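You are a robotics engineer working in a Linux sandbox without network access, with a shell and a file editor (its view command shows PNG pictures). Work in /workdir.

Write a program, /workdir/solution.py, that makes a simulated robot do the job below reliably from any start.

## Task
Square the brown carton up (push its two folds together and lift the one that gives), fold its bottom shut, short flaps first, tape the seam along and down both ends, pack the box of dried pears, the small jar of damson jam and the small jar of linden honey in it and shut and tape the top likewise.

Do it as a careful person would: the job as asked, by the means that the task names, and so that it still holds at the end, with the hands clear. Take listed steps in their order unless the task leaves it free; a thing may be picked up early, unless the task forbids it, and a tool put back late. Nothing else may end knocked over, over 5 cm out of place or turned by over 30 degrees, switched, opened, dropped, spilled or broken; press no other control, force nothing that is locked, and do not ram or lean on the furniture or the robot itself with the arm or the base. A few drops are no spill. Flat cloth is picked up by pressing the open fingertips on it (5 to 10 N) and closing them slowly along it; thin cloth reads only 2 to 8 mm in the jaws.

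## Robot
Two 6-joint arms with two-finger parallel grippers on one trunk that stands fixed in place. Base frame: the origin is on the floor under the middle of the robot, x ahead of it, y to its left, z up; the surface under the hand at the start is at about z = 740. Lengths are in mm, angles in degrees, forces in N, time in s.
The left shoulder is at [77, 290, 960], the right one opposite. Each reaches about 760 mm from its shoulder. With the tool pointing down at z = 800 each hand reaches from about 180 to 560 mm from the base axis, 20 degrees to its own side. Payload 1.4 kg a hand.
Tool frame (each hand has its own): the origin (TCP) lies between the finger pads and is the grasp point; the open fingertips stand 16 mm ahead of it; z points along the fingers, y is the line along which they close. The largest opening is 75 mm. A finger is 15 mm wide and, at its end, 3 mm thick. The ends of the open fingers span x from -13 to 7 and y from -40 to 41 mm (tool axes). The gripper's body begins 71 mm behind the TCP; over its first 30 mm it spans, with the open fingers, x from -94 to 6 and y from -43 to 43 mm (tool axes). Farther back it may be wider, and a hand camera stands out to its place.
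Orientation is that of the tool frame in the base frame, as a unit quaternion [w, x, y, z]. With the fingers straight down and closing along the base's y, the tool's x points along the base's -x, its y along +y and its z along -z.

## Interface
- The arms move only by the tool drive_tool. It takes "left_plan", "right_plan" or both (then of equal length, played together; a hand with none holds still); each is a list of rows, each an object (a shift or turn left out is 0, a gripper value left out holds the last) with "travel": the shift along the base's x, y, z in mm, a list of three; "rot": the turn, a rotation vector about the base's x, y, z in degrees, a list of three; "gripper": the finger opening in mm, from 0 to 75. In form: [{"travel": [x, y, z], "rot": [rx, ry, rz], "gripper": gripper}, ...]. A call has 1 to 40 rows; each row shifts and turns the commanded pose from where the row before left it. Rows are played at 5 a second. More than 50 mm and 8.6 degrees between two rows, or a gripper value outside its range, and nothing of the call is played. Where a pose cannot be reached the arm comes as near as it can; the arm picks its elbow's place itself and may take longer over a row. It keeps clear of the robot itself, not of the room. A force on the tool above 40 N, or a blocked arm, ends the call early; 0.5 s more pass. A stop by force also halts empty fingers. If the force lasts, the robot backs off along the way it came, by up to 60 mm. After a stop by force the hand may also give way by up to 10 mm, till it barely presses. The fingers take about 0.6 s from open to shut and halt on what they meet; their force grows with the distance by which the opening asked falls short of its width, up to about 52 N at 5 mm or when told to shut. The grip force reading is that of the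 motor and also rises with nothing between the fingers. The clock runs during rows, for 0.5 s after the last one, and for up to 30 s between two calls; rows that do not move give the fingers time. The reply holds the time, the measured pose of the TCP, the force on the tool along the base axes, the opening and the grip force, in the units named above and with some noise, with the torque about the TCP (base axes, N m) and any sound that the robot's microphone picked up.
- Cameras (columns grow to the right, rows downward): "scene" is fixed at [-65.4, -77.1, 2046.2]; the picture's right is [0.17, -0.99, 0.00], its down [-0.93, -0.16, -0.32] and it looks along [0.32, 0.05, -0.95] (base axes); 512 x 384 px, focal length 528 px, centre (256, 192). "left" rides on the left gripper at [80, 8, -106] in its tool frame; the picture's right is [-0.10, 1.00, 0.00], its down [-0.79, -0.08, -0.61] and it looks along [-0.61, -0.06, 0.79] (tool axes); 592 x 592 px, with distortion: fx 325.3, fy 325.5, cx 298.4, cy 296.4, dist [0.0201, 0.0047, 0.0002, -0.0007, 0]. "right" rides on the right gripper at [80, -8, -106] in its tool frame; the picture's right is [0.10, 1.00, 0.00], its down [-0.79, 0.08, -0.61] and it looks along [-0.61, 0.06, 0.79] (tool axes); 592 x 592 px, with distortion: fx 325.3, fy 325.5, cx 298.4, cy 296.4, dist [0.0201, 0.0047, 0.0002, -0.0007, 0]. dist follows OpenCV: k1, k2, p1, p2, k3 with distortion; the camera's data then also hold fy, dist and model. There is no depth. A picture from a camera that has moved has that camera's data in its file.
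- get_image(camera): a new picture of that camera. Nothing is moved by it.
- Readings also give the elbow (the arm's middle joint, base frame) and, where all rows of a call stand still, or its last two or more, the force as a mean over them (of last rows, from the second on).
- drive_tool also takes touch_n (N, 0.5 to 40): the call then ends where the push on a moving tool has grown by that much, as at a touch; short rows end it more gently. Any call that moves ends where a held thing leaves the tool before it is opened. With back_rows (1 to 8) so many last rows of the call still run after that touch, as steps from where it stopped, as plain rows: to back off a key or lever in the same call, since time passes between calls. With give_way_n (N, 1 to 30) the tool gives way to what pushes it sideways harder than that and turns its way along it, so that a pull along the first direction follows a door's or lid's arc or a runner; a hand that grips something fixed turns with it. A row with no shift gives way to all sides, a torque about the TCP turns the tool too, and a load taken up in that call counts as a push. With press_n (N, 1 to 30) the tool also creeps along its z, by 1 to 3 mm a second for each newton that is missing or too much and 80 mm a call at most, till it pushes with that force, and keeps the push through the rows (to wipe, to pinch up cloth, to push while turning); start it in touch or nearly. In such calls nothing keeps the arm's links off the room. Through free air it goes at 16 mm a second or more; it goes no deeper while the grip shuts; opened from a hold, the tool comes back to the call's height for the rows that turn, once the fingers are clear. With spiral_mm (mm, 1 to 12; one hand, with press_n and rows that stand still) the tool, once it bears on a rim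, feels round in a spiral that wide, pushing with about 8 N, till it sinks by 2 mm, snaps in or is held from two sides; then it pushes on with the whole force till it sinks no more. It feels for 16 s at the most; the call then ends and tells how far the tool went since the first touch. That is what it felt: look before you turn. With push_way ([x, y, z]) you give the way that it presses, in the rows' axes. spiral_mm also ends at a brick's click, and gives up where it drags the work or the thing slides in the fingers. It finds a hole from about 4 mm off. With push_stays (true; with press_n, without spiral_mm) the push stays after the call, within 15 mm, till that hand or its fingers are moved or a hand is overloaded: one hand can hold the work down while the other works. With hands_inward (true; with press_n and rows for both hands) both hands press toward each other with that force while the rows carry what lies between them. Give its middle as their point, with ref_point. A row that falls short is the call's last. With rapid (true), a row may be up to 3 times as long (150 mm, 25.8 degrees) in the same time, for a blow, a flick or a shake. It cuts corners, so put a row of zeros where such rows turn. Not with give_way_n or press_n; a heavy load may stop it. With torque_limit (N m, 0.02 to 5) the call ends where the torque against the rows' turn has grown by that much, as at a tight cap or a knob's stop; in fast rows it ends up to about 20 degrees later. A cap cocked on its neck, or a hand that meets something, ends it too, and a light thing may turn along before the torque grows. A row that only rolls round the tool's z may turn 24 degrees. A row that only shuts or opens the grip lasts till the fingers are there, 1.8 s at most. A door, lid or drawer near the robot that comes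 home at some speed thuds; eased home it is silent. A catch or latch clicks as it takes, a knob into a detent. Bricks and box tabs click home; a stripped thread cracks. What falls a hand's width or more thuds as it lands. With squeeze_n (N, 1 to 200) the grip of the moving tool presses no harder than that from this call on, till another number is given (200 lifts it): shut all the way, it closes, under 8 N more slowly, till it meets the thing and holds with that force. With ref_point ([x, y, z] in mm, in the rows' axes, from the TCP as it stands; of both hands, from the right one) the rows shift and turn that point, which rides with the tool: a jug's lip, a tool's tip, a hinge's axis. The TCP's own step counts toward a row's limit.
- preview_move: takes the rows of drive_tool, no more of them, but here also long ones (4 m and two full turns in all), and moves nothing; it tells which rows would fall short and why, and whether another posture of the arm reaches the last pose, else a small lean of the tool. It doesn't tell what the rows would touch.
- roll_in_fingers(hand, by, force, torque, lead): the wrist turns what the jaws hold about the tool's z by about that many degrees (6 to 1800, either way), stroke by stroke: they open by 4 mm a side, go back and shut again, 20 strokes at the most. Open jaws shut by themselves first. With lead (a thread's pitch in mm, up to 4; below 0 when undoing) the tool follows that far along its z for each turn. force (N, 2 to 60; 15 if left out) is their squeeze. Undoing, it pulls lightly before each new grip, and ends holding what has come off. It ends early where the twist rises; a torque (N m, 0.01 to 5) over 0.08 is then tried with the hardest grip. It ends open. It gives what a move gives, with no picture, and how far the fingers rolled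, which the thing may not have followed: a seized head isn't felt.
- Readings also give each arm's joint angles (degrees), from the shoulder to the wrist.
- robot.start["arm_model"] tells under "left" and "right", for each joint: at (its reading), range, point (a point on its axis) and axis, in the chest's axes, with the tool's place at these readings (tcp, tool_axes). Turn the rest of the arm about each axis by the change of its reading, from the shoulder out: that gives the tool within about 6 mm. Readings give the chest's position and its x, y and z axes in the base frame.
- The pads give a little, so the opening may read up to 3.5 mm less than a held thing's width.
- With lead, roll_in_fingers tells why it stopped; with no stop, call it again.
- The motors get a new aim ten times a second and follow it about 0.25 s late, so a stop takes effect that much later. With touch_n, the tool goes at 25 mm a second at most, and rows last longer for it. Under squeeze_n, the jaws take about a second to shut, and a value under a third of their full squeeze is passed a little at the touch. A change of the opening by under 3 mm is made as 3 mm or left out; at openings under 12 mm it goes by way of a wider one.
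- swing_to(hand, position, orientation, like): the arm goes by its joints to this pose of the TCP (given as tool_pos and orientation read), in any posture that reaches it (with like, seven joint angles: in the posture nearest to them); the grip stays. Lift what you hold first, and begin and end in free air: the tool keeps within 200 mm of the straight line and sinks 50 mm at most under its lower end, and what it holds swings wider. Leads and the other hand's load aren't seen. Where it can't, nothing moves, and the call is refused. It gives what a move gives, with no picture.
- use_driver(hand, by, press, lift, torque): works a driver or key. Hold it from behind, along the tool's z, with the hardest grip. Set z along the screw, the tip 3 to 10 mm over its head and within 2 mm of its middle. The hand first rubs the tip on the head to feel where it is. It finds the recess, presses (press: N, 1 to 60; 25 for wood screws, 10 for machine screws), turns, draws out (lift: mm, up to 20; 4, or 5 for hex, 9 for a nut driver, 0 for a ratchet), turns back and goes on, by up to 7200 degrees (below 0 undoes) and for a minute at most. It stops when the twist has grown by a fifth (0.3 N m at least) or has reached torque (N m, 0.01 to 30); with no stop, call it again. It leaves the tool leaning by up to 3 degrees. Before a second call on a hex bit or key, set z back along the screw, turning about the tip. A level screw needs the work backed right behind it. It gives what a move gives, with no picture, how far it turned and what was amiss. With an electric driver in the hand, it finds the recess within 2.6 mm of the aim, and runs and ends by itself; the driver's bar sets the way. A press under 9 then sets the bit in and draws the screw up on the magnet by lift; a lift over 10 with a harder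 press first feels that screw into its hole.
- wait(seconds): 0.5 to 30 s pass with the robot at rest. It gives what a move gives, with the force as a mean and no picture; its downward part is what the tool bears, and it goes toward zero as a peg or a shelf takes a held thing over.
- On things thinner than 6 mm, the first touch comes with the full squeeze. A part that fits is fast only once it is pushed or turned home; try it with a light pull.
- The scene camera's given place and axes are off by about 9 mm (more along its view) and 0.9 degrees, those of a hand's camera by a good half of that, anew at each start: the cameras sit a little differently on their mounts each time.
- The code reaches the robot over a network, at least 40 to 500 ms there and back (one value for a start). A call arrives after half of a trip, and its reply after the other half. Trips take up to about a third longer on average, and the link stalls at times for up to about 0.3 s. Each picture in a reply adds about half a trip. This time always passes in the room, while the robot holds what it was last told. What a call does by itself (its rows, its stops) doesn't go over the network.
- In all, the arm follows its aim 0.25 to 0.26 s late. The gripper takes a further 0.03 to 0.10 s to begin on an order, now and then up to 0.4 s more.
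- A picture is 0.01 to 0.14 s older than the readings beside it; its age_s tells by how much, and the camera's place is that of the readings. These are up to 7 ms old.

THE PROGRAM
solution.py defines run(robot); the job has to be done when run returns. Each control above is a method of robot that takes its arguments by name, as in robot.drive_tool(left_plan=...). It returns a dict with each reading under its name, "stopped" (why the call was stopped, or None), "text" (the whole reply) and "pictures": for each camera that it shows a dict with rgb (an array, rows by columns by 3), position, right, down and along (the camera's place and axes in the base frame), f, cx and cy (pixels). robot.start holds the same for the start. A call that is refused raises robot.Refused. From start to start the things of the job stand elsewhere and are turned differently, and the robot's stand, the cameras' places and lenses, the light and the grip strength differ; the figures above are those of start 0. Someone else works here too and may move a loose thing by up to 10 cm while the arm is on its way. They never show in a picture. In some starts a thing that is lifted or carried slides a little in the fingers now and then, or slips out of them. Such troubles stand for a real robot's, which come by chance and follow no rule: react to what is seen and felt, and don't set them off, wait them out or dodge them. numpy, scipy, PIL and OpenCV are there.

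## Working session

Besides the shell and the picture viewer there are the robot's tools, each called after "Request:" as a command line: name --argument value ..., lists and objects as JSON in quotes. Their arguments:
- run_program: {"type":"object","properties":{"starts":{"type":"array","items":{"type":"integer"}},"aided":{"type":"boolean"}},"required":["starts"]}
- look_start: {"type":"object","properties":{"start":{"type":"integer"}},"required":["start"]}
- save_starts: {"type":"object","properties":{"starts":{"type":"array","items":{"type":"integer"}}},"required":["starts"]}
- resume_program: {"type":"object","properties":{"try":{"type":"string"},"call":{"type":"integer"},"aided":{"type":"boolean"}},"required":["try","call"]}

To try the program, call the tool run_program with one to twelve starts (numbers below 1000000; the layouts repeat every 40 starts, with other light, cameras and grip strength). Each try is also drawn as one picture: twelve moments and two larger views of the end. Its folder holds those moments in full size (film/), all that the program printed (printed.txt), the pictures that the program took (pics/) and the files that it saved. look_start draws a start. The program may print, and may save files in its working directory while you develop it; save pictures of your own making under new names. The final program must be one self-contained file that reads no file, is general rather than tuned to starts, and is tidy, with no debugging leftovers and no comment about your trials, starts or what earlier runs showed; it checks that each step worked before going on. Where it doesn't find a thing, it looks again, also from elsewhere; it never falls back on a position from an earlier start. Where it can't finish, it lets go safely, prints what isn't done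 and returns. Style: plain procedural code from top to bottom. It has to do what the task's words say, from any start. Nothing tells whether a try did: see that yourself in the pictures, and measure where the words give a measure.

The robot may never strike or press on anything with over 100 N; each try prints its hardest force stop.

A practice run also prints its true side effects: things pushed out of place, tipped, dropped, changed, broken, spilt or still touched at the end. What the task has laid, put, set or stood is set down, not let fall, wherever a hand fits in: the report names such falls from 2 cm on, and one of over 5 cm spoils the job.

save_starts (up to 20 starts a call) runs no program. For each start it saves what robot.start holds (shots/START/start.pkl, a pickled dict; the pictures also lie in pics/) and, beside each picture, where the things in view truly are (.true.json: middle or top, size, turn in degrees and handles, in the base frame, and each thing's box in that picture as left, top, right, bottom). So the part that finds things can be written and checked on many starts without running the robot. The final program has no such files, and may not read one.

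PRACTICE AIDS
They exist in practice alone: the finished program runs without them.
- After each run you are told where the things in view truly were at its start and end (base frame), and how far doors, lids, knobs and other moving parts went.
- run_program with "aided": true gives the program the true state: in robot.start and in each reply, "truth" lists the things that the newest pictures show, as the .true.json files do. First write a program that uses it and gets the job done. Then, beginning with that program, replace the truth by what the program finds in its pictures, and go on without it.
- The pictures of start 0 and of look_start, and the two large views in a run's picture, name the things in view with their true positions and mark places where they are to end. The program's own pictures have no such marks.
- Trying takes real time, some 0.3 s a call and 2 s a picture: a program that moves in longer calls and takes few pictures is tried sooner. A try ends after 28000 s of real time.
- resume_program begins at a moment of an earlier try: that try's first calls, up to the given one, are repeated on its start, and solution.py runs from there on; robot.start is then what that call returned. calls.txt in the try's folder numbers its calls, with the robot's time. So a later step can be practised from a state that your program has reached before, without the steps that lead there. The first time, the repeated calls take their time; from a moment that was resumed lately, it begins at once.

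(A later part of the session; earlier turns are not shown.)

```bash
cd /workdir && cat dev/f.py
```

```text
# ---------------------------------------------------------------- taping

ROLLER = vec(141.5, -50.5, 29)                       # the gun's roller, in the axes of the lying gun


def gun_grasps(pose, way, places, tilts):
    """Grasps of the gun's handle with the hand's camera behind it (-1), or over its nose as needed for taping (1)."""
    nose = turn(UP, pose[2]) @ X
    return [grasp_at(pose, vec(along, -18 * ROOM["face"], 7), frame(nose * np.tan(np.radians(tilt)) - UP, way * nose), TIP)
            for along in places for tilt in tilts]


def gun_stand():
    """Where the gun lies between its uses, turned so that the right hand can take it for taping."""
    return vec(ROOM["work"] + 10, -450, 54)


def gun_on_end():
    return rolling(vec(ROOM["work"] + 25, -420, -68), 0, 0, 48, 100)


def lay_gun(robot, goal):
    go(robot, right=holding_gun(goal, 16), speed=70, exact=True)
    go(robot, right=holding_gun(goal, -1), speed=25)
    let_go(robot, "right", 55)
    ROOM["gun"] = goal


def carry_gun(robot, goal):
    """Carry the held gun close over the table, as far toward a pose as the arm allows, and lay it down."""
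    start, angle = ROOM["gun"], wrap(goal[2] - ROOM["gun"][2])
    ends = [vec(*(start + share * (goal - start))[:2], start[2] + part * whole)
            for share in (1, 0.6, 0.3) for part in (1, 0.6, 0.3, 0) for whole in (angle, angle - np.copysign(360, angle))
            if abs(whole) < 250]
    paths = [[holding_gun(p, 18) for p in np.linspace(start, end, 9)] for end in ends]
    best = np.argmax([min(2, margin("right", *path)) for path in paths])
    go(robot, right=paths[best], speed=70, spin=25)
    lay_gun(robot, ends[best])


def hook_gun(robot):
    """Draw the gun's handle nearer with a fingertip behind it."""
    pose, ahead = ROOM["gun"], unit(outward("right", ROOM["gun"]))
    across = turn(UP, pose[2]) @ Y
    behind, handle = np.copysign(1, across @ ahead) * across, spot_of(pose, (-70, -18 * ROOM["face"], 15))

    def options():
        for dip, roll in itertools.product(range(83, 40, -7), (0, 90 * np.sign(-across @ ahead))):
            start, end = handle + (32 + 30 * (behind @ ahead) / np.tan(np.radians(dip))) * behind, handle - 85 * unit(behind + 0.7 * ahead)
            yield [at(point, tool(bearing(ahead), dip, roll), 0) for point in (start + 50 * UP, start, end, end + 12 * behind + 60 * UP)]

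    follow_paths(robot, {"right": first_fit("right", options(), 3)}, ROOM["clear"])
    ROOM["gun"] = pose - 30 * ahead


def flip_gun(robot):
    """Slide a finger under the handle of the overturned gun, lift it, roll it over and lay it down."""
    def handle(pose, height, roll):
        return at(spot_of(pose, (-75, 18, height)), tool(pose[2] - 90, 28, roll), spot=-8 * UP)

    def scoop(pose, roll):
        return [at(spot_of(pose, (-75, aside, height)), tool(pose[2] - 90, 28, roll), 62, -push * UP, TIP - 31 * np.sign(roll) * Y)
                for aside, height, push in ((65, 20, 0), (55, 3, 2), (6, 3, 2))]

    start, end = ROOM["gun"], ROOM["gun"] + (50, 160, 10)
    follow_paths(robot, {"right": scoop(start, -90)}, TABLE + 130)
    if abs(grip(robot, "right", 0) - 30) > 6:
        raise Trouble("the overturned tape gun was not taken hold of")
    ROOM["taken"] = "gun"
    go(robot, right=[handle(start, 135, -90), handle(start, 135, 0), handle(end, 135, 90), handle(end, 72, 90)], speed=60)
    grip(robot, "right", 62)
    go(robot, right=scoop(end, 90)[::-1], speed=40)
    ROOM["gun"] = vec(*spot_of(end, -150 * X)[:2], end[2] - 180)


def move_gun(robot, goal):
    """Bring the lying gun to a pose, the right way up."""
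    def grasps(pose):
        return sorted(gun_grasps(pose, -1, (-60, -80, -100), around(15, -15, 45, 6)) + gun_grasps(pose, 1, (-52, -80), around(1, -23, 13, 6)),
                      key=lambda w: -min(4, margin("right", carried(w, pose, aim), carried(w, pose, aim, 18))) // 4)

    if ROOM.pop("taken", None) == "gun":
        ROOM["fell"] = True
        seek(robot, "gun")
    for _ in range(9):
        aim = goal if ROOM["face"] > 0 else vec(455, -520, 60)
        if length((ROOM["gun"] - aim)[:2]) < 22 and abs(wrap(ROOM["gun"][2] - aim[2])) < 7:
            if ROOM["face"] > 0:
                ROOM["fell"] = False
                return
            flip_gun(robot)
        elif pick(robot, "gun", grasps):
            carry_gun(robot, aim)
        else:
            hook_gun(robot)
        seek(robot, "gun")
    raise Trouble("the tape gun could not be brought to its place")


def raise_gun(robot, pose):
    """Take the gun for taping, turn it nose down close over the table, and lift it beside the carton."""
    if not pick(robot, "gun", lambda place: gun_grasps(place, 1, (-52,), (1, 6, -4, 11))):
        raise Trouble("the tape gun is out of reach")
    check_gun(robot)
    go(robot, right=holding_gun(ROOM["gun"], 30), speed=60)
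    go(robot, right=swing("right", gun_on_end()), speed=120)
    check_gun(robot)
    go(robot, right=gun_ready(pose), speed=90)


def rolling(pose, hinge, along, height, pitch, forward=0, down=0, aside=0):
    """The gun's roller at a place along the seam and above the flaps' folds, its nose pitched down."""
    W, (foot, axes) = turn(UP, pose[2]), ROOM["held"]
    return at(spot_of(pose, (along, aside, hinge + height)), W @ turn(Y, pitch) @ turn(X, 90) @ axes.T, None,
              W @ vec(forward, 0, -down), foot + axes @ ROLLER)


def shift_roller(error):
    """Note that the roller lies this far from where it was reckoned to be, as the gun has turned or slid in the fingers."""
    foot, axes = ROOM["held"]
    reckoned = foot + axes @ ROLLER
    found = reckoned + ARM["right"]["R"].T @ error
    axes = twist(np.degrees(np.cross(unit(reckoned), unit(found)))) @ axes
    ROOM["held"] = (found - axes @ ROLLER, axes)


def aim_roller(robot, pose, hinge):
    """Hold the roller beyond the seam's far end, where the left camera sees how far off the seam it is."""
    before = take(robot, "left")
    for _ in range(3):
        hover = rolling(pose, hinge, 130, 36, 100)
        go(robot, right=[hover] * 3, speed=80)
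        error = find_roller(before, take(robot, "left"), where("right", hover["spot"]), turn(UP, pose[2]))
        dbg('aim',error if error is None else turn(UP,-pose[2])@error)
        if error is None:
            return
        shift_roller(error)
        if length(error) < 12:
            return


def tape_seam(robot, pose, hinge):
    """With the left hand holding the flaps shut, roll tape up the far end and along the seam past its middle.

    Gives how often the tape was heard to unreel on the end wall."""
    def on_flaps(along, height, opening=None, down=0):
        return at(spot_of(pose, (along, 0, hinge + height)), tool(pose[2], 54), opening, -down * UP)

    def roll(*steps):
        return both(robot, *[against("left", rolling(pose, hinge, *step)) for step in steps], speed=40, spin=20).count("rip")

    travel(robot, TABLE + hinge + 80, left=on_flaps(-35, 62, 66))
    go(robot, left=[on_flaps(-35, *step) for step in ((36, 66), (20, 60, 6), (8, 55, 10), (8, 55, 16))], speed=40)
    dbg('held')
    if where("left")[2] > TABLE + hinge + 20:
        raise Trouble("the flaps do not lie flat")
    aim_roller(robot, pose, hinge)
    go(robot, right=[rolling(pose, hinge, *step) for step in ((150, 20, 102), (150, -30, 104), (134, -46, 108))], speed=80, exact=True)
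    rips, seam = 0, turn(UP, pose[2]) @ X
    for force, aside in ((5, 0), (6.5, -8), (8, 8)):
        if rips < 2:
            rips += roll(*[(along, -46, 108, -push, 0, aside) for along, push in ((122, 0), (116, 2), (116, force))])
            shift_roller(seam * np.clip((spot_of(pose, 116 * X) - where("right", ARM["right"]["goal"]["spot"])) @ seam, -20, 20))
            dbg('end',rips,gunerr(pose,hinge))
            rips += roll((116, -8, 108, -force, 0, aside), (120, -8, 108, 0, 0, aside))
    roll((122, 12, 106), (108, 24, 102), (94, 24, 98), (92, 16, 98, 0, 2), (92, 16, 98, 0, 5))
    dbg('top',rips,gunerr(pose,hinge))
    roll((24, 16, 98, -1, 5))
    go(robot, left=[on_flaps(-35, 8), on_flaps(-35, 18), on_flaps(-76, 18), on_flaps(-76, 8, 55, 8)], speed=60)
    roll((-22, 16, 98, -1, 5))
    dbg('seam',gunerr(pose,hinge))
    go(robot, right=[rolling(pose, hinge, *step) for step in ((-20, 45, 100), (110, 45, 100, 0, 0, -40))] + [gun_ready(pose)], speed=90)
    go(robot, left=[on_flaps(-76, 8), raised("left", on_flaps(-76, 60), 0)], speed=60)
    return rips


def lower_gun(robot):
    check_gun(robot)
    go(robot, right=gun_on_end(), speed=90)
    go(robot, right=swing("right", holding_gun(gun_stand(), 30)), speed=120)
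    lay_gun(robot, gun_stand())


def check_gun(robot):
    """See how the gun sits in the fingers."""
    seen = find_held_gun(take(robot, "right"), ROOM["held"])
    if seen is None or ARM["right"]["gap"] < 15:
        raise Trouble("the tape gun slipped from the fingers")
    ROOM["held"] = seen
    ARM["right"]["load"] = (3.8, seen[0] + seen[1] @ vec(10, 0, 29))
    dbg('gun',seen[0]+seen[1]@ROLLER,gunerr())


def holding_gun(pose, lift):
    """The waypoint at which the held gun lies level above a pose."""
    return at(spot_of(pose, lift * UP), turn(UP, pose[2]) @ ROOM["held"][1].T, spot=ROOM["held"][0])


def tape(robot, upright, second):
    """Tape one half of the seam that is on top and down its end; for the second half, turn the carton round first."""
    hinge, ROOM["clear"] = HINGE[upright], TABLE + HINGE[upright] + 70
    move_gun(robot, gun_stand())
    pose = turn_carton(robot, upright, work_pose()) if second else look_standing(robot, upright, FOLDED)
    raise_gun(robot, pose)
    ROOM["rips", upright, second] = ROOM.get(("rips", upright, second), 0) + tape_seam(robot, pose, hinge)
    lower_gun(robot)
    pose = look_standing(robot, upright, SHUT)
    top, wanted = (hinge + BOARD) * UP, np.arange(8) >= (0 if second else 4)
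    seen = tape_seen(ROOM["views"], pose, top, Y)
    if not seen[wanted].all():
        seen |= tape_seen(look(robot, spot_of(pose, top), 400, 42, aside=15, height=TABLE + hinge + 60), pose, top, Y)
    dbg('taped',seen.astype(int))
    if not seen[wanted].all() or not ROOM["rips", upright, second]:
        raise Trouble("the tape did not stick all along")
    if not second:
        ROOM["carton"] = pose + (0, 0, -180 if upright else 180)


def gun_ready(pose):
    """The gun held nose down beside the carton's far end."""
    return rolling(pose, HINGE[False], 150, 10, 100, aside=-110)
```

```bash
cd /workdir && cat dev/a.py
```

```text
"""Square up a flat carton, shut and tape its bottom, pack three things in it, shut and tape its top."""
import itertools
import re

import cv2
import numpy as np
from scipy.optimize import least_squares, minimize
from scipy.spatial.distance import cdist
from scipy.spatial.transform import Rotation

X, Y, UP = np.eye(3)
TABLE = 740.0
SIDE = {"left": 1.0, "right": -1.0}
TIP = 16 * UP                                        # the fingertips, in tool axes
JOINT_LOW = np.array([-148.0, -88, 33, -88, 2, -118])
JOINT_HIGH = np.array([173.0, 118, 175, 88, 178, 118])
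LAG = np.array([0.36, 0.5, 0.5, 0.87, 0.82, 0.78])   # degrees by which friction holds an unloaded motor back
PLAY = np.array([0.19, 0.03, 0, 0.03, 0.1, 0.09])    # degrees by which a joint trails its motor
SOFT = np.array([0.72, 0.72, 0.72, 5.7, 5.7, 5.7])   # degrees that a motor gives for each N m
SAG = np.array([0.05, 0.05, 0.05, 0.38, 0.54, 0.3])  # degrees that a joint bends behind its motor for each N m
ARM = {hand: {"zero": np.zeros(6), "shift": np.zeros(3), "mount": np.zeros(6), "bias": np.zeros(6),
              "way": np.zeros(6), "load": (0, np.zeros(3)), "adrift": False} for hand in SIDE}


class Trouble(Exception):
    """A step did not work."""


# ---------------------------------------------------------------- geometry

def vec(*values):
    return np.array(values, float)


def length(v):
    return float(np.linalg.norm(v))


def unit(v):
    return np.asarray(v, float) / length(v)


def wrap(angle, period=360):
    return (angle + period / 2) % period - period / 2


def bearing(v):
    return float(np.degrees(np.arctan2(v[1], v[0])))


def twist(degrees):
    """The rotation matrix of a rotation vector."""
    return cv2.Rodrigues(np.radians(degrees))[0]


def turn(axis, degrees):
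    return twist(unit(axis) * degrees)


def turn_between(start, end):
    return Rotation.from_matrix(end @ start.T).as_rotvec(degrees=True)


def tool(heading, dip, roll=0):
    """Tool axes whose fingers point along a heading and dip below the level; without roll the camera is below."""
    return turn(UP, heading) @ turn(Y, dip) @ turn(X, roll) @ turn(Y, 90)


def frame(z, x):
    """Tool axes with z as given and x as near as possible to the given x."""
    z = unit(z)
    x = unit(x - z * (x @ z))
    return np.column_stack([x, np.cross(z, x), z])


def block(xs, ys, zs):
    return np.array(list(itertools.product(xs, ys, zs)), float)


def drum(radius, low, high):
    return np.array([(radius * np.cos(a), radius * np.sin(a), z) for a in np.arange(20) * np.pi / 10 for z in (low, high)])


# ---------------------------------------------------------------- the arms

FINGER = [np.vstack([block((-7, 7), (0, 3), (16,)), block((-55, 7), (0, 16), (-35,))]),
          np.vstack([block((-55, 7), (0, 16), (-35,)), block((-95, 7), (0, 30), (-60, -50))])]
FINGERTIPS = np.vstack([block((-7, 7), (-3, 3), (0,)), block((-27, 7), (-8, 8), (-22,))])  # shut, from their end
BODY = block((-94, 6), (-43, 43), (-85, -60))
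MOTOR = drum(34, -200, -85) - 44 * X
BOOM = np.vstack([block((0,), (-10, 10), (-130, -115)), block((70, 100), (-22, 22), (-127, -97))])


def placed(solids, p, R):
    return [solid @ R.T + p for solid in solids]


def gripper_solids(opening):
    return [(part + opening / 2 * Y) * vec(1, side, 1) for part in FINGER for side in (1, -1)] + [BODY]


HAND = np.unique(np.vstack([(solid[:, None] + solid).reshape(-1, 3) / 2 for solid in gripper_solids(50) + [BOOM]] + [MOTOR]), axis=0)


def joints_for(hand, p, R):
    """Joint angles for a tool pose; the elbow's falls below its range where the pose is too far."""
    s = SIDE[hand]
    w = p - R @ vec(44, 0, 166.25) - vec(60, 300 * s, 960)
    local = turn(UP, -bearing(w)) @ R
    yaw = np.degrees(np.arcsin(np.clip(local[1, 2], -1, 1)))
    pitch = np.arctan2(-local[2, 2], local[0, 2])
    r = np.hypot(w[0], w[1]) - 20 - 74 * np.cos(pitch)
    h = w[2] + 74 * np.sin(pitch)
    d = np.hypot(r, h)
    elbow = np.arccos(np.clip((d * d - 264 ** 2 - 252.24 ** 2) / (2 * 264 * 252.24), -1, 1))
    q2 = 90 - np.degrees(np.arctan2(h, r) + np.arctan2(252.24 * np.sin(elbow), 264 + 252.24 * np.cos(elbow)))
    q3 = np.degrees(elbow) + 13.76
    y = turn(UP, -yaw) @ turn(Y, -np.degrees(pitch)) @ local[:, 1]
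    return vec(-s * bearing(w), q2, q3 - max(0.0, d - 516.24), np.degrees(pitch) - q2 - q3 + 90, 90 + s * yaw,
               -s * bearing(y[1:]))


def links(hand, q):
    """At these joint angles: a point on each joint's axis and the TCP, the joints' axes, the tool's axes."""
    s = SIDE[hand]
    base = turn(UP, -s * q[0])
    upper = base @ turn(Y, q[1])
    fore = upper @ turn(Y, q[2] - 90)
    wrist = fore @ turn(Y, q[3])
    R = wrist @ tool(s * (q[4] - 90), 0, -s * q[5])
    points = np.cumsum([vec(60, 300 * s, 960), 20 * base @ X, 264 * upper @ UP, fore @ vec(245, 0, 60), 74 * wrist @ X,
                        60 * R @ UP, R @ vec(44, 0, 106.25)], axis=0)
    return points, np.array([-s * UP, base @ Y, base @ Y, base @ Y, s * wrist @ UP, -s * R @ UP]), R


def pose_for(hand, q):
    points, _, R = links(hand, q)
    return points[-1], R


def give(hand, q, w=None):
    """Under weight, load and push: how far each joint lies off its motor, each motor off its command, and its lag."""
    points, axes, R = links(hand, q)
    weight, middle = ARM[hand]["load"]

    def torque(point, force):
        return np.cross(axes, point - points[:6]) @ force / 1000

    own = sum(torque((points[i] + points[i + 1]) / 2, -n * UP) * (np.arange(6) <= i)
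              for i, n in enumerate((0, 13, 9, 6, 4, 5)))
    outer = torque(points[-1] + R @ middle, -weight * UP)
    if w:
        outer = outer + torque(points[-1] + R @ w["spot"], -w["push"])
    slack = vec(0, 0.29, 0, 0, 0, 0) * np.tanh(own + outer)
    return ARM[hand]["zero"] + SAG * (own + outer) + slack, SOFT * outer + 0.03 * own, LAG + 0.09 * np.abs(own + outer)


def true_pose(hand, q):
    p, R = pose_for(hand, q)
    return p + ARM[hand]["shift"], R


def joints(hand, w):
    return joints_for(hand, w["p"] - ARM[hand]["shift"], w["R"])


def margin(hand, *waypoints):
    """How many degrees the joints stay within their ranges; 2 mm between hand and trunk count as a degree."""
    q = np.array([joints(hand, w) for w in waypoints]) - ARM[hand]["zero"]
    x, y, z = np.vstack([HAND @ w["R"].T + w["p"] for w in waypoints]).T
    chest = np.hypot((x - 155).clip(0), (np.abs(z - 867) - 28).clip(0)).min() - 14
    shoulder = np.sqrt((x - 60) ** 2 + (np.abs(y) - 300) ** 2 + (z - 990).clip(0) ** 2).min() - 70
    return min((q - JOINT_LOW).min(), (JOINT_HIGH - q).min(), chest / 2, shoulder / 2)


def note(reply):
    """Take in the readings of a reply."""
    for hand, arm in ARM.items():
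        read = Rotation.from_quat(np.roll(reply[hand + "_orientation"], -1)).as_matrix()
        arm["read"] = (vec(*reply[hand + "_tool_pos"]), read)
        arm["motors"] = np.delete(vec(*reply[hand + "_joint angles"]), 2)
        arm["q"] = arm["motors"] + give(hand, arm["motors"], arm.get("goal"))[0] - PLAY * arm["way"]
        arm["p"], arm["R"] = true_pose(hand, arm["q"])
        arm["gap"] = reply[hand + "_opening"]
        arm["force"] = vec(*reply[hand + "_wrist_force"])


def where(hand, spot=TIP):
    return ARM[hand]["p"] + ARM[hand]["R"] @ spot


def anchor(robot, hand):
    """Make the pose from which the robot counts its rows the one that is reckoned with here; a stop leaves it unknown."""
    arm = ARM[hand]
    try:
        reply = robot.swing_to(hand=hand, position=arm["aim"][0].tolist(), like=np.insert(arm["motors"], 2, 0).tolist(),
                               orientation=np.roll(Rotation.from_matrix(arm["aim"][1]).as_quat(), 1).tolist())
        note(reply)
        arm["adrift"] = bool(reply["stopped"])
    except robot.Refused:
        arm["adrift"] = True


def off_goal(hand):
    """How far the hand's working point is from where it was last sent."""
    goal = ARM[hand]["goal"]
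    return where(hand, goal["spot"]) - goal["p"] - goal["R"] @ goal["spot"]


def start_afresh(robot, hand):
    """Go on from where the hand is, without any push."""
    arm = ARM[hand]
    arm.update(aim=arm["read"], goal=at(where(hand), arm["R"]), way=np.zeros(6))
    anchor(robot, hand)


def at(point, R, grip=None, push=(0, 0, 0), spot=TIP):
    """A waypoint: the tool's point `spot` is at `point` and exerts the force `push`."""
    spot = np.asarray(spot, float)
    return {"p": point - R @ spot, "R": R, "grip": grip, "push": np.asarray(push, float), "spot": spot}


def moved(w, shift=(0, 0, 0), grip=None, push=(0, 0, 0)):
    return dict(w, p=w["p"] + shift, grip=grip, push=np.asarray(push, float))


def between(a, b, t):
    spot = b["spot"]
    return at((1 - t) * (a["p"] + a["R"] @ spot) + t * (b["p"] + b["R"] @ spot),
              twist(t * turn_between(a["R"], b["R"])) @ a["R"], b["grip"], (1 - t) * a["push"] + t * b["push"], spot)


def swing(hand, w, start=None):
    """Waypoints that lead to w with all joints turning evenly."""
    a, b = joints(hand, start or ARM[hand]["goal"]), joints(hand, w)
    n = int(np.abs(b - a).max() / 15) + 1
    return [at(*true_pose(hand, a + (b - a) * i / n), w["grip"], spot=(0, 0, 0)) for i in range(1, n)] + [w]


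def play(robot, aims):
    """Drive through the commands (place, axes, opening) of one or both hands; gives the replies' text."""
    done, count, text = 0, len(next(iter(aims.values()))), ""
    while done < count:
        plans, sources = {hand: [] for hand in aims}, []
        while done < count:
            shifts = {hand: aims[hand][done][0] - ARM[hand]["aim"][0] for hand in aims}
            turns = {hand: turn_between(ARM[hand]["aim"][1], aims[hand][done][1]) for hand in aims}
            n = 1 + int(max(max(length(shifts[hand]) / 49, length(turns[hand]) / 8.5) for hand in aims))
            if len(sources) + n > 40:
                break
            for hand in aims:
                p, R, opening = aims[hand][done]
                row = {"travel": (shifts[hand] / n).tolist(), "rot": (turns[hand] / n).tolist()}
                plans[hand] += [row if opening is None else dict(row, gripper=float(opening))] * n
                ARM[hand]["aim"] = (p, R)
            sources += [done] * n
            done += 1
        reply = robot.drive_tool(**{hand + "_plan": rows for hand, rows in plans.items()})
        note(reply)
        text += reply["text"]
        stop = reply["stopped"] or "".join(line for line in reply["text"].splitlines() if "out of reach" in line)
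        if stop:
            let_go = re.search(r"row (\d+).*left the tool", stop)
            nearly = "meet" not in stop and re.search(r"row (\d+): .*short by \d\.\d mm and \d\.\d deg", stop)
            for hand in ARM:
                ARM[hand]["adrift"] = True
            for hand in aims:
                start_afresh(robot, hand)
            if not (let_go or nearly) or any(ARM[hand]["load"][0] and ARM[hand]["gap"] < 12 for hand in aims):
                raise Trouble("a move was stopped (%s)" % stop)
            done = sources[min(int((let_go or nearly).group(1)), len(sources)) - 1] + bool(nearly)
    return text


def command(hand, q, w, way):
    """The pose to ask for so that the soft joints, turning this way, come to q."""
    bend, yielding, lag = give(hand, q, w)
    led = q - bend - yielding + (lag + PLAY) * way + ARM[hand]["bias"]
    return pose_for(hand, np.clip(led, JOINT_LOW + vec(1, 1, -12, 1, 1, 1), JOINT_HIGH - 1)) + (w["grip"],)


def rows_for(a, b, speed, spin):
    """How many rows a step takes; one that ends in a first touch is slow."""
    if b["push"].any() and not a["push"].any():
        speed = min(speed, 28)
    seconds = max(length(b["p"] - a["p"]) / speed, length(turn_between(a["R"], b["R"])) / spin)
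    return int(5 * seconds + length(b["push"] - a["push"]) / 2.5 + 0.999) or 1


def go(robot, left=None, right=None, speed=150, spin=35, exact=False):
    """Play the waypoints of one or both hands. With `exact`, in free air, take out the error at the end."""
    paths = {hand: [w] if isinstance(w, dict) else list(w) for hand, w in (("left", left), ("right", right)) if w}
    count = max(len(path) for path in paths.values()) + (2 if exact else 0)
    paths = {hand: [ARM[hand]["goal"]] + path + path[-1:] * (count - len(path)) for hand, path in paths.items()}
    aims, ways = {hand: [] for hand in paths}, {hand: ARM[hand]["way"] for hand in paths}
    last = {hand: joints(hand, path[0]) for hand, path in paths.items()}
    for k in range(count):
        n = max(rows_for(*path[k:k + 2], speed, spin) for path in paths.values())
        for (hand, path), i in itertools.product(paths.items(), range(n)):
            w = between(path[k], path[k + 1], (i + 1) / n)
            q = joints(hand, w)
            if margin(hand, w) < -5:
                raise Trouble("the %s hand cannot reach %s" % (hand, w["p"].round()))
            ways[hand] = np.clip(ways[hand] + (q - last[hand]) / 0.15, -1, 1)
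            aims[hand].append(command(hand, q, w, ways[hand]))
            last[hand] = q
    state = {hand: {"goal": dict(path[-1], grip=None), "way": ways[hand]} for hand, path in paths.items()}
    for hand in paths:
        ARM[hand].update(state[hand])
    text = play(robot, aims)
    for hand in paths:
        ARM[hand].update(state[hand])
    if exact:
        settle(robot, last)
    return text


def settle(robot, goals):
    """Lead on the joints that stopped short of their goals, and lead back those that ran past them."""
    for _ in range(3):
        aims = {}
        for hand, q in goals.items():
            arm = ARM[hand]
            goal, short = arm["goal"], np.clip(q - arm["q"], -1.5, 1.5)
            if length(off_goal(hand)) > 2.5:
                back = (short * arm["way"] <= 0) & (np.abs(short) > 0.2)
                arm["way"] = np.where(back, 0.5 * np.sign(short), arm["way"])
                arm["bias"] = np.clip(arm["bias"] + np.where(back, 0.4, 0.7) * short, -1.5, 1.5)
                aims[hand] = [command(hand, q, goal, arm["way"])] * 3
        if aims:
            play(robot, aims)


def grip(robot, hand, opening, squeeze=200):
    """Move the fingers alone; gives the opening that they come to."""
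    note(robot.drive_tool(**{hand + "_plan": [{"gripper": float(opening)}] * 4}, squeeze_n=squeeze))
    return ARM[hand]["gap"]


def pause(robot, seconds):
    note(robot.wait(seconds=seconds))
```

```bash
cd /workdir && cat dev/c.py
```

```text
# ---------------------------------------------------------------- finding things

BOARD = 3.7
LID = [drum(22.5, 60, 72)]
PEARS = [block((-50, 50), (-22.5, 22.5), (0, 60))]
BOX = "box of dried pears"
GOODS = {BOX: ("green", PEARS), "jar of damson jam": ("red", LID), "jar of linden honey": ("yellow", LID)}
GUN = [block((-153, -23), (-29, -7), (14, 44)), drum(38, 53, 54) + vec(38, 7.5, 0)]  # its red handle and hub
ROOM = {"white": {}, "clear": TABLE + 130, "face": 1, "fell": False}


def ramp(value, low, high):
    return np.clip((value - low) / (high - low), 0, 1)


def hues(view):
    """For each pixel: red against green, green against blue, and brightness, as logarithms."""
    level = np.log(cv2.GaussianBlur(np.float32(view["rgb"]), (0, 0), 0.8) + 8)
    return np.dstack([level[..., 0] - level[..., 1], level[..., 1] - level[..., 2], level[..., 1]])


def sample(view, image, points):
    """An image's values at the pixels of some points, and which of these the view shows."""
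    spots, depth = pixels(view, points)
    rows, columns = view["open"].shape
    c, r = np.int32(spots[..., 0].clip(0, columns - 1) + 0.5), np.int32(spots[..., 1].clip(0, rows - 1) + 0.5)
    return image[r, c], view["open"][r, c] & (depth > 30) & (c % (columns - 1) > 0) & (r % (rows - 1) > 0)


def table_grid(z):
    x, y = np.mgrid[140:800:4.0, -800:560:4.0]
    return np.dstack([x, y, np.full_like(x, z)])


def balance(views):
    """Note the hue that the bare table has in each camera."""
    for camera in {view["camera"] for view in views}:
        samples = [sample(view, hues(view), table_grid(TABLE)[55:110, 80:280]) for view in views if view["camera"] == camera]
        seen = np.vstack([values[shown & (values[..., 2] < 5.5)] for values, shown in samples])
        seen = seen[np.argsort(seen[:, 0] + seen[:, 1])]
        ROOM["white"][camera] = np.median(seen[len(seen) // 8:len(seen) * 3 // 8], axis=0)


def tint(view, colour):
    """How surely each pixel has a colour, from 0 to 1."""
    a, b, light = np.moveaxis(hues(view) - ROOM["white"][view["camera"]], 2, 0)
    if colour == "card":
        return ramp(a + b, 0.14, 0.28) * ramp(a, 0.03, 0.09) * ramp(a - b, 0.35, 0.2)
    if colour == "green":
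        return ramp(b - a, 0.15, 0.3) * ramp(-a - 0.15 * b, -0.02, 0.03)
    if colour == "red":
        return ramp(a - b, 0.15, 0.45)
    if colour == "yellow":
        return ramp(b - 2 * a, 0.04, 0.17) * ramp(b, 0.12, 0.28) * np.maximum(ramp(a + 0.15 * b, -0.02, 0.03), view["rgb"][..., 0] > 245)
    return ramp(np.hypot(a, b), 0.22, 0.14) * ramp(light, -1.0, -0.7)


def plan_view(views, colour, z):
    """A map of the level z: above 0 where the views agree that it has the colour, below 0 where they deny it."""
    grid, votes, count = table_grid(z), 0, 0.5
    for view in views:
        values, shown = sample(view, tint(view, colour), grid)
        votes, count = votes + shown * (2 * values - 1), count + shown
    return np.float32(votes / count)


def on_table(solids, pose):
    return placed(solids, vec(pose[0], pose[1], TABLE), turn(UP, pose[2]))


def spot_of(pose, offset=(0, 0, 0)):
    """A point given in the axes of a thing that lies at a pose (x, y, turn) on the table."""
    return vec(pose[0], pose[1], TABLE) + turn(UP, pose[2]) @ offset


def search(views, colour, solids, turns, allowed):
    """The rough pose on the table where these solids of a colour fit best; `allowed` picks among places."""
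    votes = plan_view(views, colour, TABLE + max(solid[:, 2].max() for solid in solids) - 4)
    grid, best = table_grid(TABLE), []
    for angle in turns:
        stamp = np.zeros((121, 121), np.float32)
        for solid in placed(solids, 0, turn(UP, angle)):
            cv2.fillConvexPoly(stamp, cv2.convexHull(np.int32(solid[:, 1::-1] * 4 + 960)), 1, shift=4)
        ring = cv2.dilate(stamp, np.ones((15, 15))) - cv2.dilate(stamp, np.ones((7, 7)))
        score = cv2.filter2D(votes, -1, stamp / stamp.sum()) - cv2.filter2D(votes.clip(0), -1, ring / ring.sum())
        score[~allowed(grid)] = -9
        best.append((score.max(), *grid.reshape(-1, 3)[score.argmax(), :2], angle))
    return vec(*max(best)[1:])


def fit(views, colour, shape, guess, steps):
    """Vary a shape's numbers until its outline covers a colour best; gives them and the share of it with that colour."""
    x, crops = vec(*guess), []
    reach = (np.vstack(shape(x))[:, None] + block((-50, 50), (-50, 50), (-10, 30))).reshape(-1, 3)
    for view in views:
        c, r, width, height = cv2.boundingRect(outline(view, [reach]))
        if width > 10 and height > 10:
            sure, shown = (np.float32(image[r:r + height, c:c + width]) for image in (tint(view, colour), view["open"]))
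            around = cv2.blur(sure * shown, (25, 25)) / (cv2.blur(shown, (25, 25)) + 1e-3)
            crops.append((view, (c, r), np.dstack([(sure - 0.15 - 0.7 * around) * shown, sure * shown, shown])))

    def cover(x):
        solids, total = shape(x), np.zeros(3)
        for view, corner, layers in crops:
            mask = outline(view, solids, corner, layers.shape[:2])
            total += np.array(cv2.mean(layers, mask)[:3]) * cv2.countNonZero(mask)
        return total

    ways = np.diag(steps)[np.flatnonzero(steps)]
    for scale in (1.5, -1, 0.5):
        simplex = scale * np.eye(len(ways) + 1, len(ways), -1)
        x = x + minimize(lambda y: -cover(x + y @ ways)[0], simplex[0], method="Nelder-Mead",
                         options={"initial_simplex": simplex, "xatol": 0.05, "fatol": np.inf, "maxfev": 400}).x @ ways
    best = cover(x)
    return x, best[1] / (best[2] + 30)


def carton_solids(corner=90, upper=(0, 0, 0, 0), lower=(0, 0, 0, 0)):
    """The carton's walls and flaps round its middle, x along the seam and z through the tube.

    `corner` is the angle between the walls; the flaps' angles go round from the long one at -y."""
    lean = 70 * turn(UP, corner) @ X
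    corners, solids = [-100 * X - lean, 100 * X - lean, 100 * X + lean, -100 * X + lean], []
    for i in range(4):
        a, b, half = corners[i], corners[(i + 1) % 4], (50.5, 46.5)[i % 2]
        along = unit(b - a)
        out = vec(along[1], -along[0], 0)
        solids.append(a + block((0, length(b - a)), (0, BOARD), (-half, half)) @ [along, out, UP])
        for end, angle in ((UP, np.radians(upper[i])), (-UP, np.radians(lower[i]))):
            axes = [along, out * np.cos(angle) + end * np.sin(angle), end * np.cos(angle) - out * np.sin(angle)]
            solids.append(a + half * end + block((2, length(b - a) - 2), (0, BOARD), (0, 70)) @ axes)
    return solids


def lying_solids(corner):
    """The open tube on a long wall, round the middle of that wall's underside."""
    R = turn(X, 90)
    return placed(carton_solids(corner), R @ turn(UP, corner) @ X * 70 + BOARD * UP, R)


FLAT = placed(lying_solids(2), -70 * X, np.eye(3))


def near(point, distance):
    return lambda grid: np.hypot(grid[..., 0] - point[0], grid[..., 1] - point[1]) < distance


def inside_table(points, rim):
    x, y = points[..., 0], points[..., 1]
    return (x > ROOM["near"] + rim) & (y > ROOM["right"] + rim) & (y < ROOM["left"] - rim)


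def against_table(view):
    """The view without the pixels that look past the table at the floor, which may be as brown as the card."""
    sights = np.dstack([(np.indices(view["open"].shape[::-1]).T - view["centre"]) / view["f"], view["open"] * 0 + 1]) @ view["axes"].T
    ends = view["place"] + sights * (TABLE - view["place"][2]) / sights[..., 2:].clip(-9, -0.05)
    return dict(view, open=view["open"] & (inside_table(ends, 4) | (sights[..., 2] > -0.4)))


def find_flat(views):
    """The pose of the flat carton; its x leads from the end with the short wall on top to that with the long one."""
    views = [against_table(view) for view in views]
    guess = search(views, "card", FLAT, range(0, 180, 5), lambda grid: inside_table(grid, 30))
    pose, share = fit(views, "card", lambda x: on_table(FLAT, x), guess, (6, 6, 2))
    if share < 0.8:
        return None
    slits = []
    for end in (-1, 1):
        strip = block(30 * end + np.arange(-12, 13), np.r_[-110:-55:4, 58:112:4], (11,))
        light = [sample(view, hues(view)[..., 2], on_table([strip], pose)[0].reshape(25, -1, 3)) for view in views]
        slits.append(np.hstack([(values - values.mean(0))[:, shown.all(0)] for values, shown in light] + [np.zeros((25, 1))]).mean(1).min())
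    return vec(pose[0], pose[1], wrap(pose[2] + (0 if slits[0] < slits[1] else 180)))


def find_gun(views):
    """The pose of the lying gun: where its colour is best matched, else where it was last seen if it is seen there."""
    for guess in (search(views, "red", GUN, range(0, 360, 6), lambda grid: inside_table(grid, 40)), ROOM.get("gun")):
        if guess is not None:
            pose, share = fit(views, "red", lambda x: on_table(GUN, x), guess, (5, 5, 3))
            if share > 0.6:
                return vec(pose[0], pose[1], wrap(pose[2]))
    return None


def find_good(views, name, allowed=None):
    """The pose of one of the things to be packed, anywhere on the table unless `allowed` says where."""
    colour, solids = GOODS[name]

    def anywhere(grid):
        on_gun = near(spot_of(ROOM["gun"], 30 * X), 80)(grid) | near(spot_of(ROOM["gun"], -90 * X), 80)(grid)
        return inside_table(grid, 0) & ~on_gun & (allowed(grid) if allowed else True)

    turns = range(0, 180, 10) if solids is PEARS else (0,)
    guess = search(views, colour, solids, turns, anywhere)
    pose, share = fit(views, colour, lambda x: on_table(solids, x), guess, (5, 5, 5 if solids is PEARS else 0))
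    return pose if share > 0.42 else None


def find_edges(views, points):
    """Note the table's near and side edges, and how far ahead the foot of what stands at its back begins."""
    bare, grid = plan_view(views, "table", TABLE) > 0, table_grid(TABLE)
    first = max([0, *np.flatnonzero(bare[:70, 75:275].mean(1) < 0.12) + 1])
    ROOM["near"] = grid[first, 0, 0]
    beyond = grid[0, bare[first:].sum(0) < 8, 1]
    ROOM["left"], ROOM["right"] = min([*beyond[beyond > 250], 500.0]), max([*beyond[beyond < -450], -800.0])
    x, y, z = points.T
    tall = (x > 480) & (np.abs(y + 100) < 400) & (z > TABLE + 90) & (z < TABLE + 280)
    ROOM["back"] = np.percentile((x - 0.65 * (z - TABLE))[tall], 10) if tall.sum() > 10 else 700.0


def find_lying(views, guess, corner):
    """The pose of the tube that lies on a long wall, and the angle between its walls."""
    views = [against_table(view) for view in views]
    fits = [fit(views, "card", lambda x: on_table(lying_solids(x[3]), x), (*guess, start), (8, 8, 3, 6)) for start in corner]
    x, share = max(fits, key=lambda found: found[1])
    dbg_fit('lying',x,share)
    return (x[:3], x[3]) if share > 0.8 else None


def standing_solids(flaps, upright, corner=90):
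    """The carton on its shut bottom, or bottom up on the edges of its open top flaps."""
    return placed(carton_solids(corner, flaps, (90 * upright,) * 4), (54.2 if upright else 120.5) * UP, np.eye(3))


def find_standing(views, guess, flaps, upright):
    """The pose of the standing carton, from guesses of it and of the angles of its upper flaps."""
    def shape(x):
        return on_table(standing_solids(x[4:].clip(-40, 90), upright, x[3]), x)

    views, shear = [against_table(view) for view in views], 0 if upright else 4
    x, share = fit(views, "card", shape, (*guess, 90, *flaps), (12, 12, 5, shear, 0, 0, 0, 0))
    x, share = fit(views, "card", shape, x, (0, 0, 0, 0, 10, 10, 10, 10))
    x, share = fit(views, "card", shape, x, (3, 3, 2, shear, 0, 0, 0, 0))
    dbg_fit('standing',x,share)
    return x[:3] if share > 0.85 else None


def find_tumbled(views, guess):
    """The pose of the carton with one end taped shut, and how many quarter turns toward the robot would set it upright."""
    def shape(x):
        return on_table([block((-103.5, 103.5), (-x[3] / 2, x[3] / 2), (0, 322 - x[3]))], x)

    x, share = fit([against_table(view) for view in views], "card", shape, (*guess, 161), (12, 12, 5, 12))
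    dbg_fit('tumbled',x,share)
    if share < 0.85:
        return None
    if x[3] < 163:
        return x[:3], 2 if tape_seen(views, x, vec(0, 0, 175), Y).sum() > 4 else 0
    return x[:3], 1 if tape_seen(views, x, vec(0, -87, 73), UP).sum() > 4 else -1


def flap_angles(views, pose, hinge):
    """How far the right and the left long flap are folded in: the angles at which their rims lie on edges in the views."""
    angles = np.arange(-20, 93, 2)
    rim = np.vstack([block(range(-90, 91, 10), (2,), (70,)), block((-98, 98), (2,), range(30, 70, 8))])
    rims = np.array([on_table([rim * (1, side, 1) @ turn(X, -side * angle) + (0, 70 * side, hinge) for angle in angles], pose) for side in (-1, 1)])
    score = 0
    for view in views:
        edges = cv2.dilate(np.hypot(*np.gradient(hues(view)[..., 2])), np.ones((3, 3)))
        values, shown = sample(view, ramp(edges, 0.015, 0.05), rims)
        score = score + np.where(shown, values, 0.3).mean(2)
    return angles[cv2.blur(score, (3, 1)).argmax(1)]


def find_held_gun(view, gun):
    """The foot and the axes of the gun in the right hand's axes, from a guess of them; None if it is not there."""
    arm = ARM["right"]

    def held(x):
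        return vec(x[0], x[1], 0) + turn(UP, x[2]) @ gun[0], turn(UP, x[2]) @ gun[1]

    x, share = fit([view], "red", lambda x: placed(placed(GUN, *held(x)), arm["p"], arm["R"]), np.zeros(3), (4, 1, 1))
    return held(x) if share > 0.8 else None


def tape_seen(views, pose, middle, across):
    """For each of eight stretches of a seam, whether a view shows it more orange or shinier than the card on both sides."""
    points = on_table([middle + block(range(-88, 89, 25), (-45, -12, 12, 45), (0,)) @ [X, across, UP]], pose)[0].reshape(8, 4, 3)
    samples = [sample(view, hues(view) @ (3, 1, 2), points) for view in views]
    return np.any([(warmth @ (-0.5, 0.5, 0.5, -0.5) > 0.27) & (warmth[:, 1:3].max(1) > warmth[:, ::3].max(1) + 0.15) & shown.all(1)
                   for warmth, shown in samples], axis=0)


def find_roller(before, after, point, axes):
    """How far beside and above a point the gun's roller has come into a view along the seam; None if it has not."""
    offsets = block((0,), range(-70, 71), range(-50, 51)).reshape(141, 101, 3) @ axes.T
    change, shown = sample(after, np.abs(hues(after) - hues(before))[..., :2].sum(2), point + offsets)
    stamp = np.full((71, 45), -0.5, np.float32)
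    stamp[10:-10, 10:] = 1
    score = cv2.filter2D(np.float32(shown * (2 * ramp(change, 0.12, 0.3) - 1)), -1, stamp / stamp.clip(0).sum())[30:-30, 25:-25]
    return offsets[30:-30, 25:-25].reshape(-1, 3)[score.argmax()] if score.max() > 0.4 else None
```

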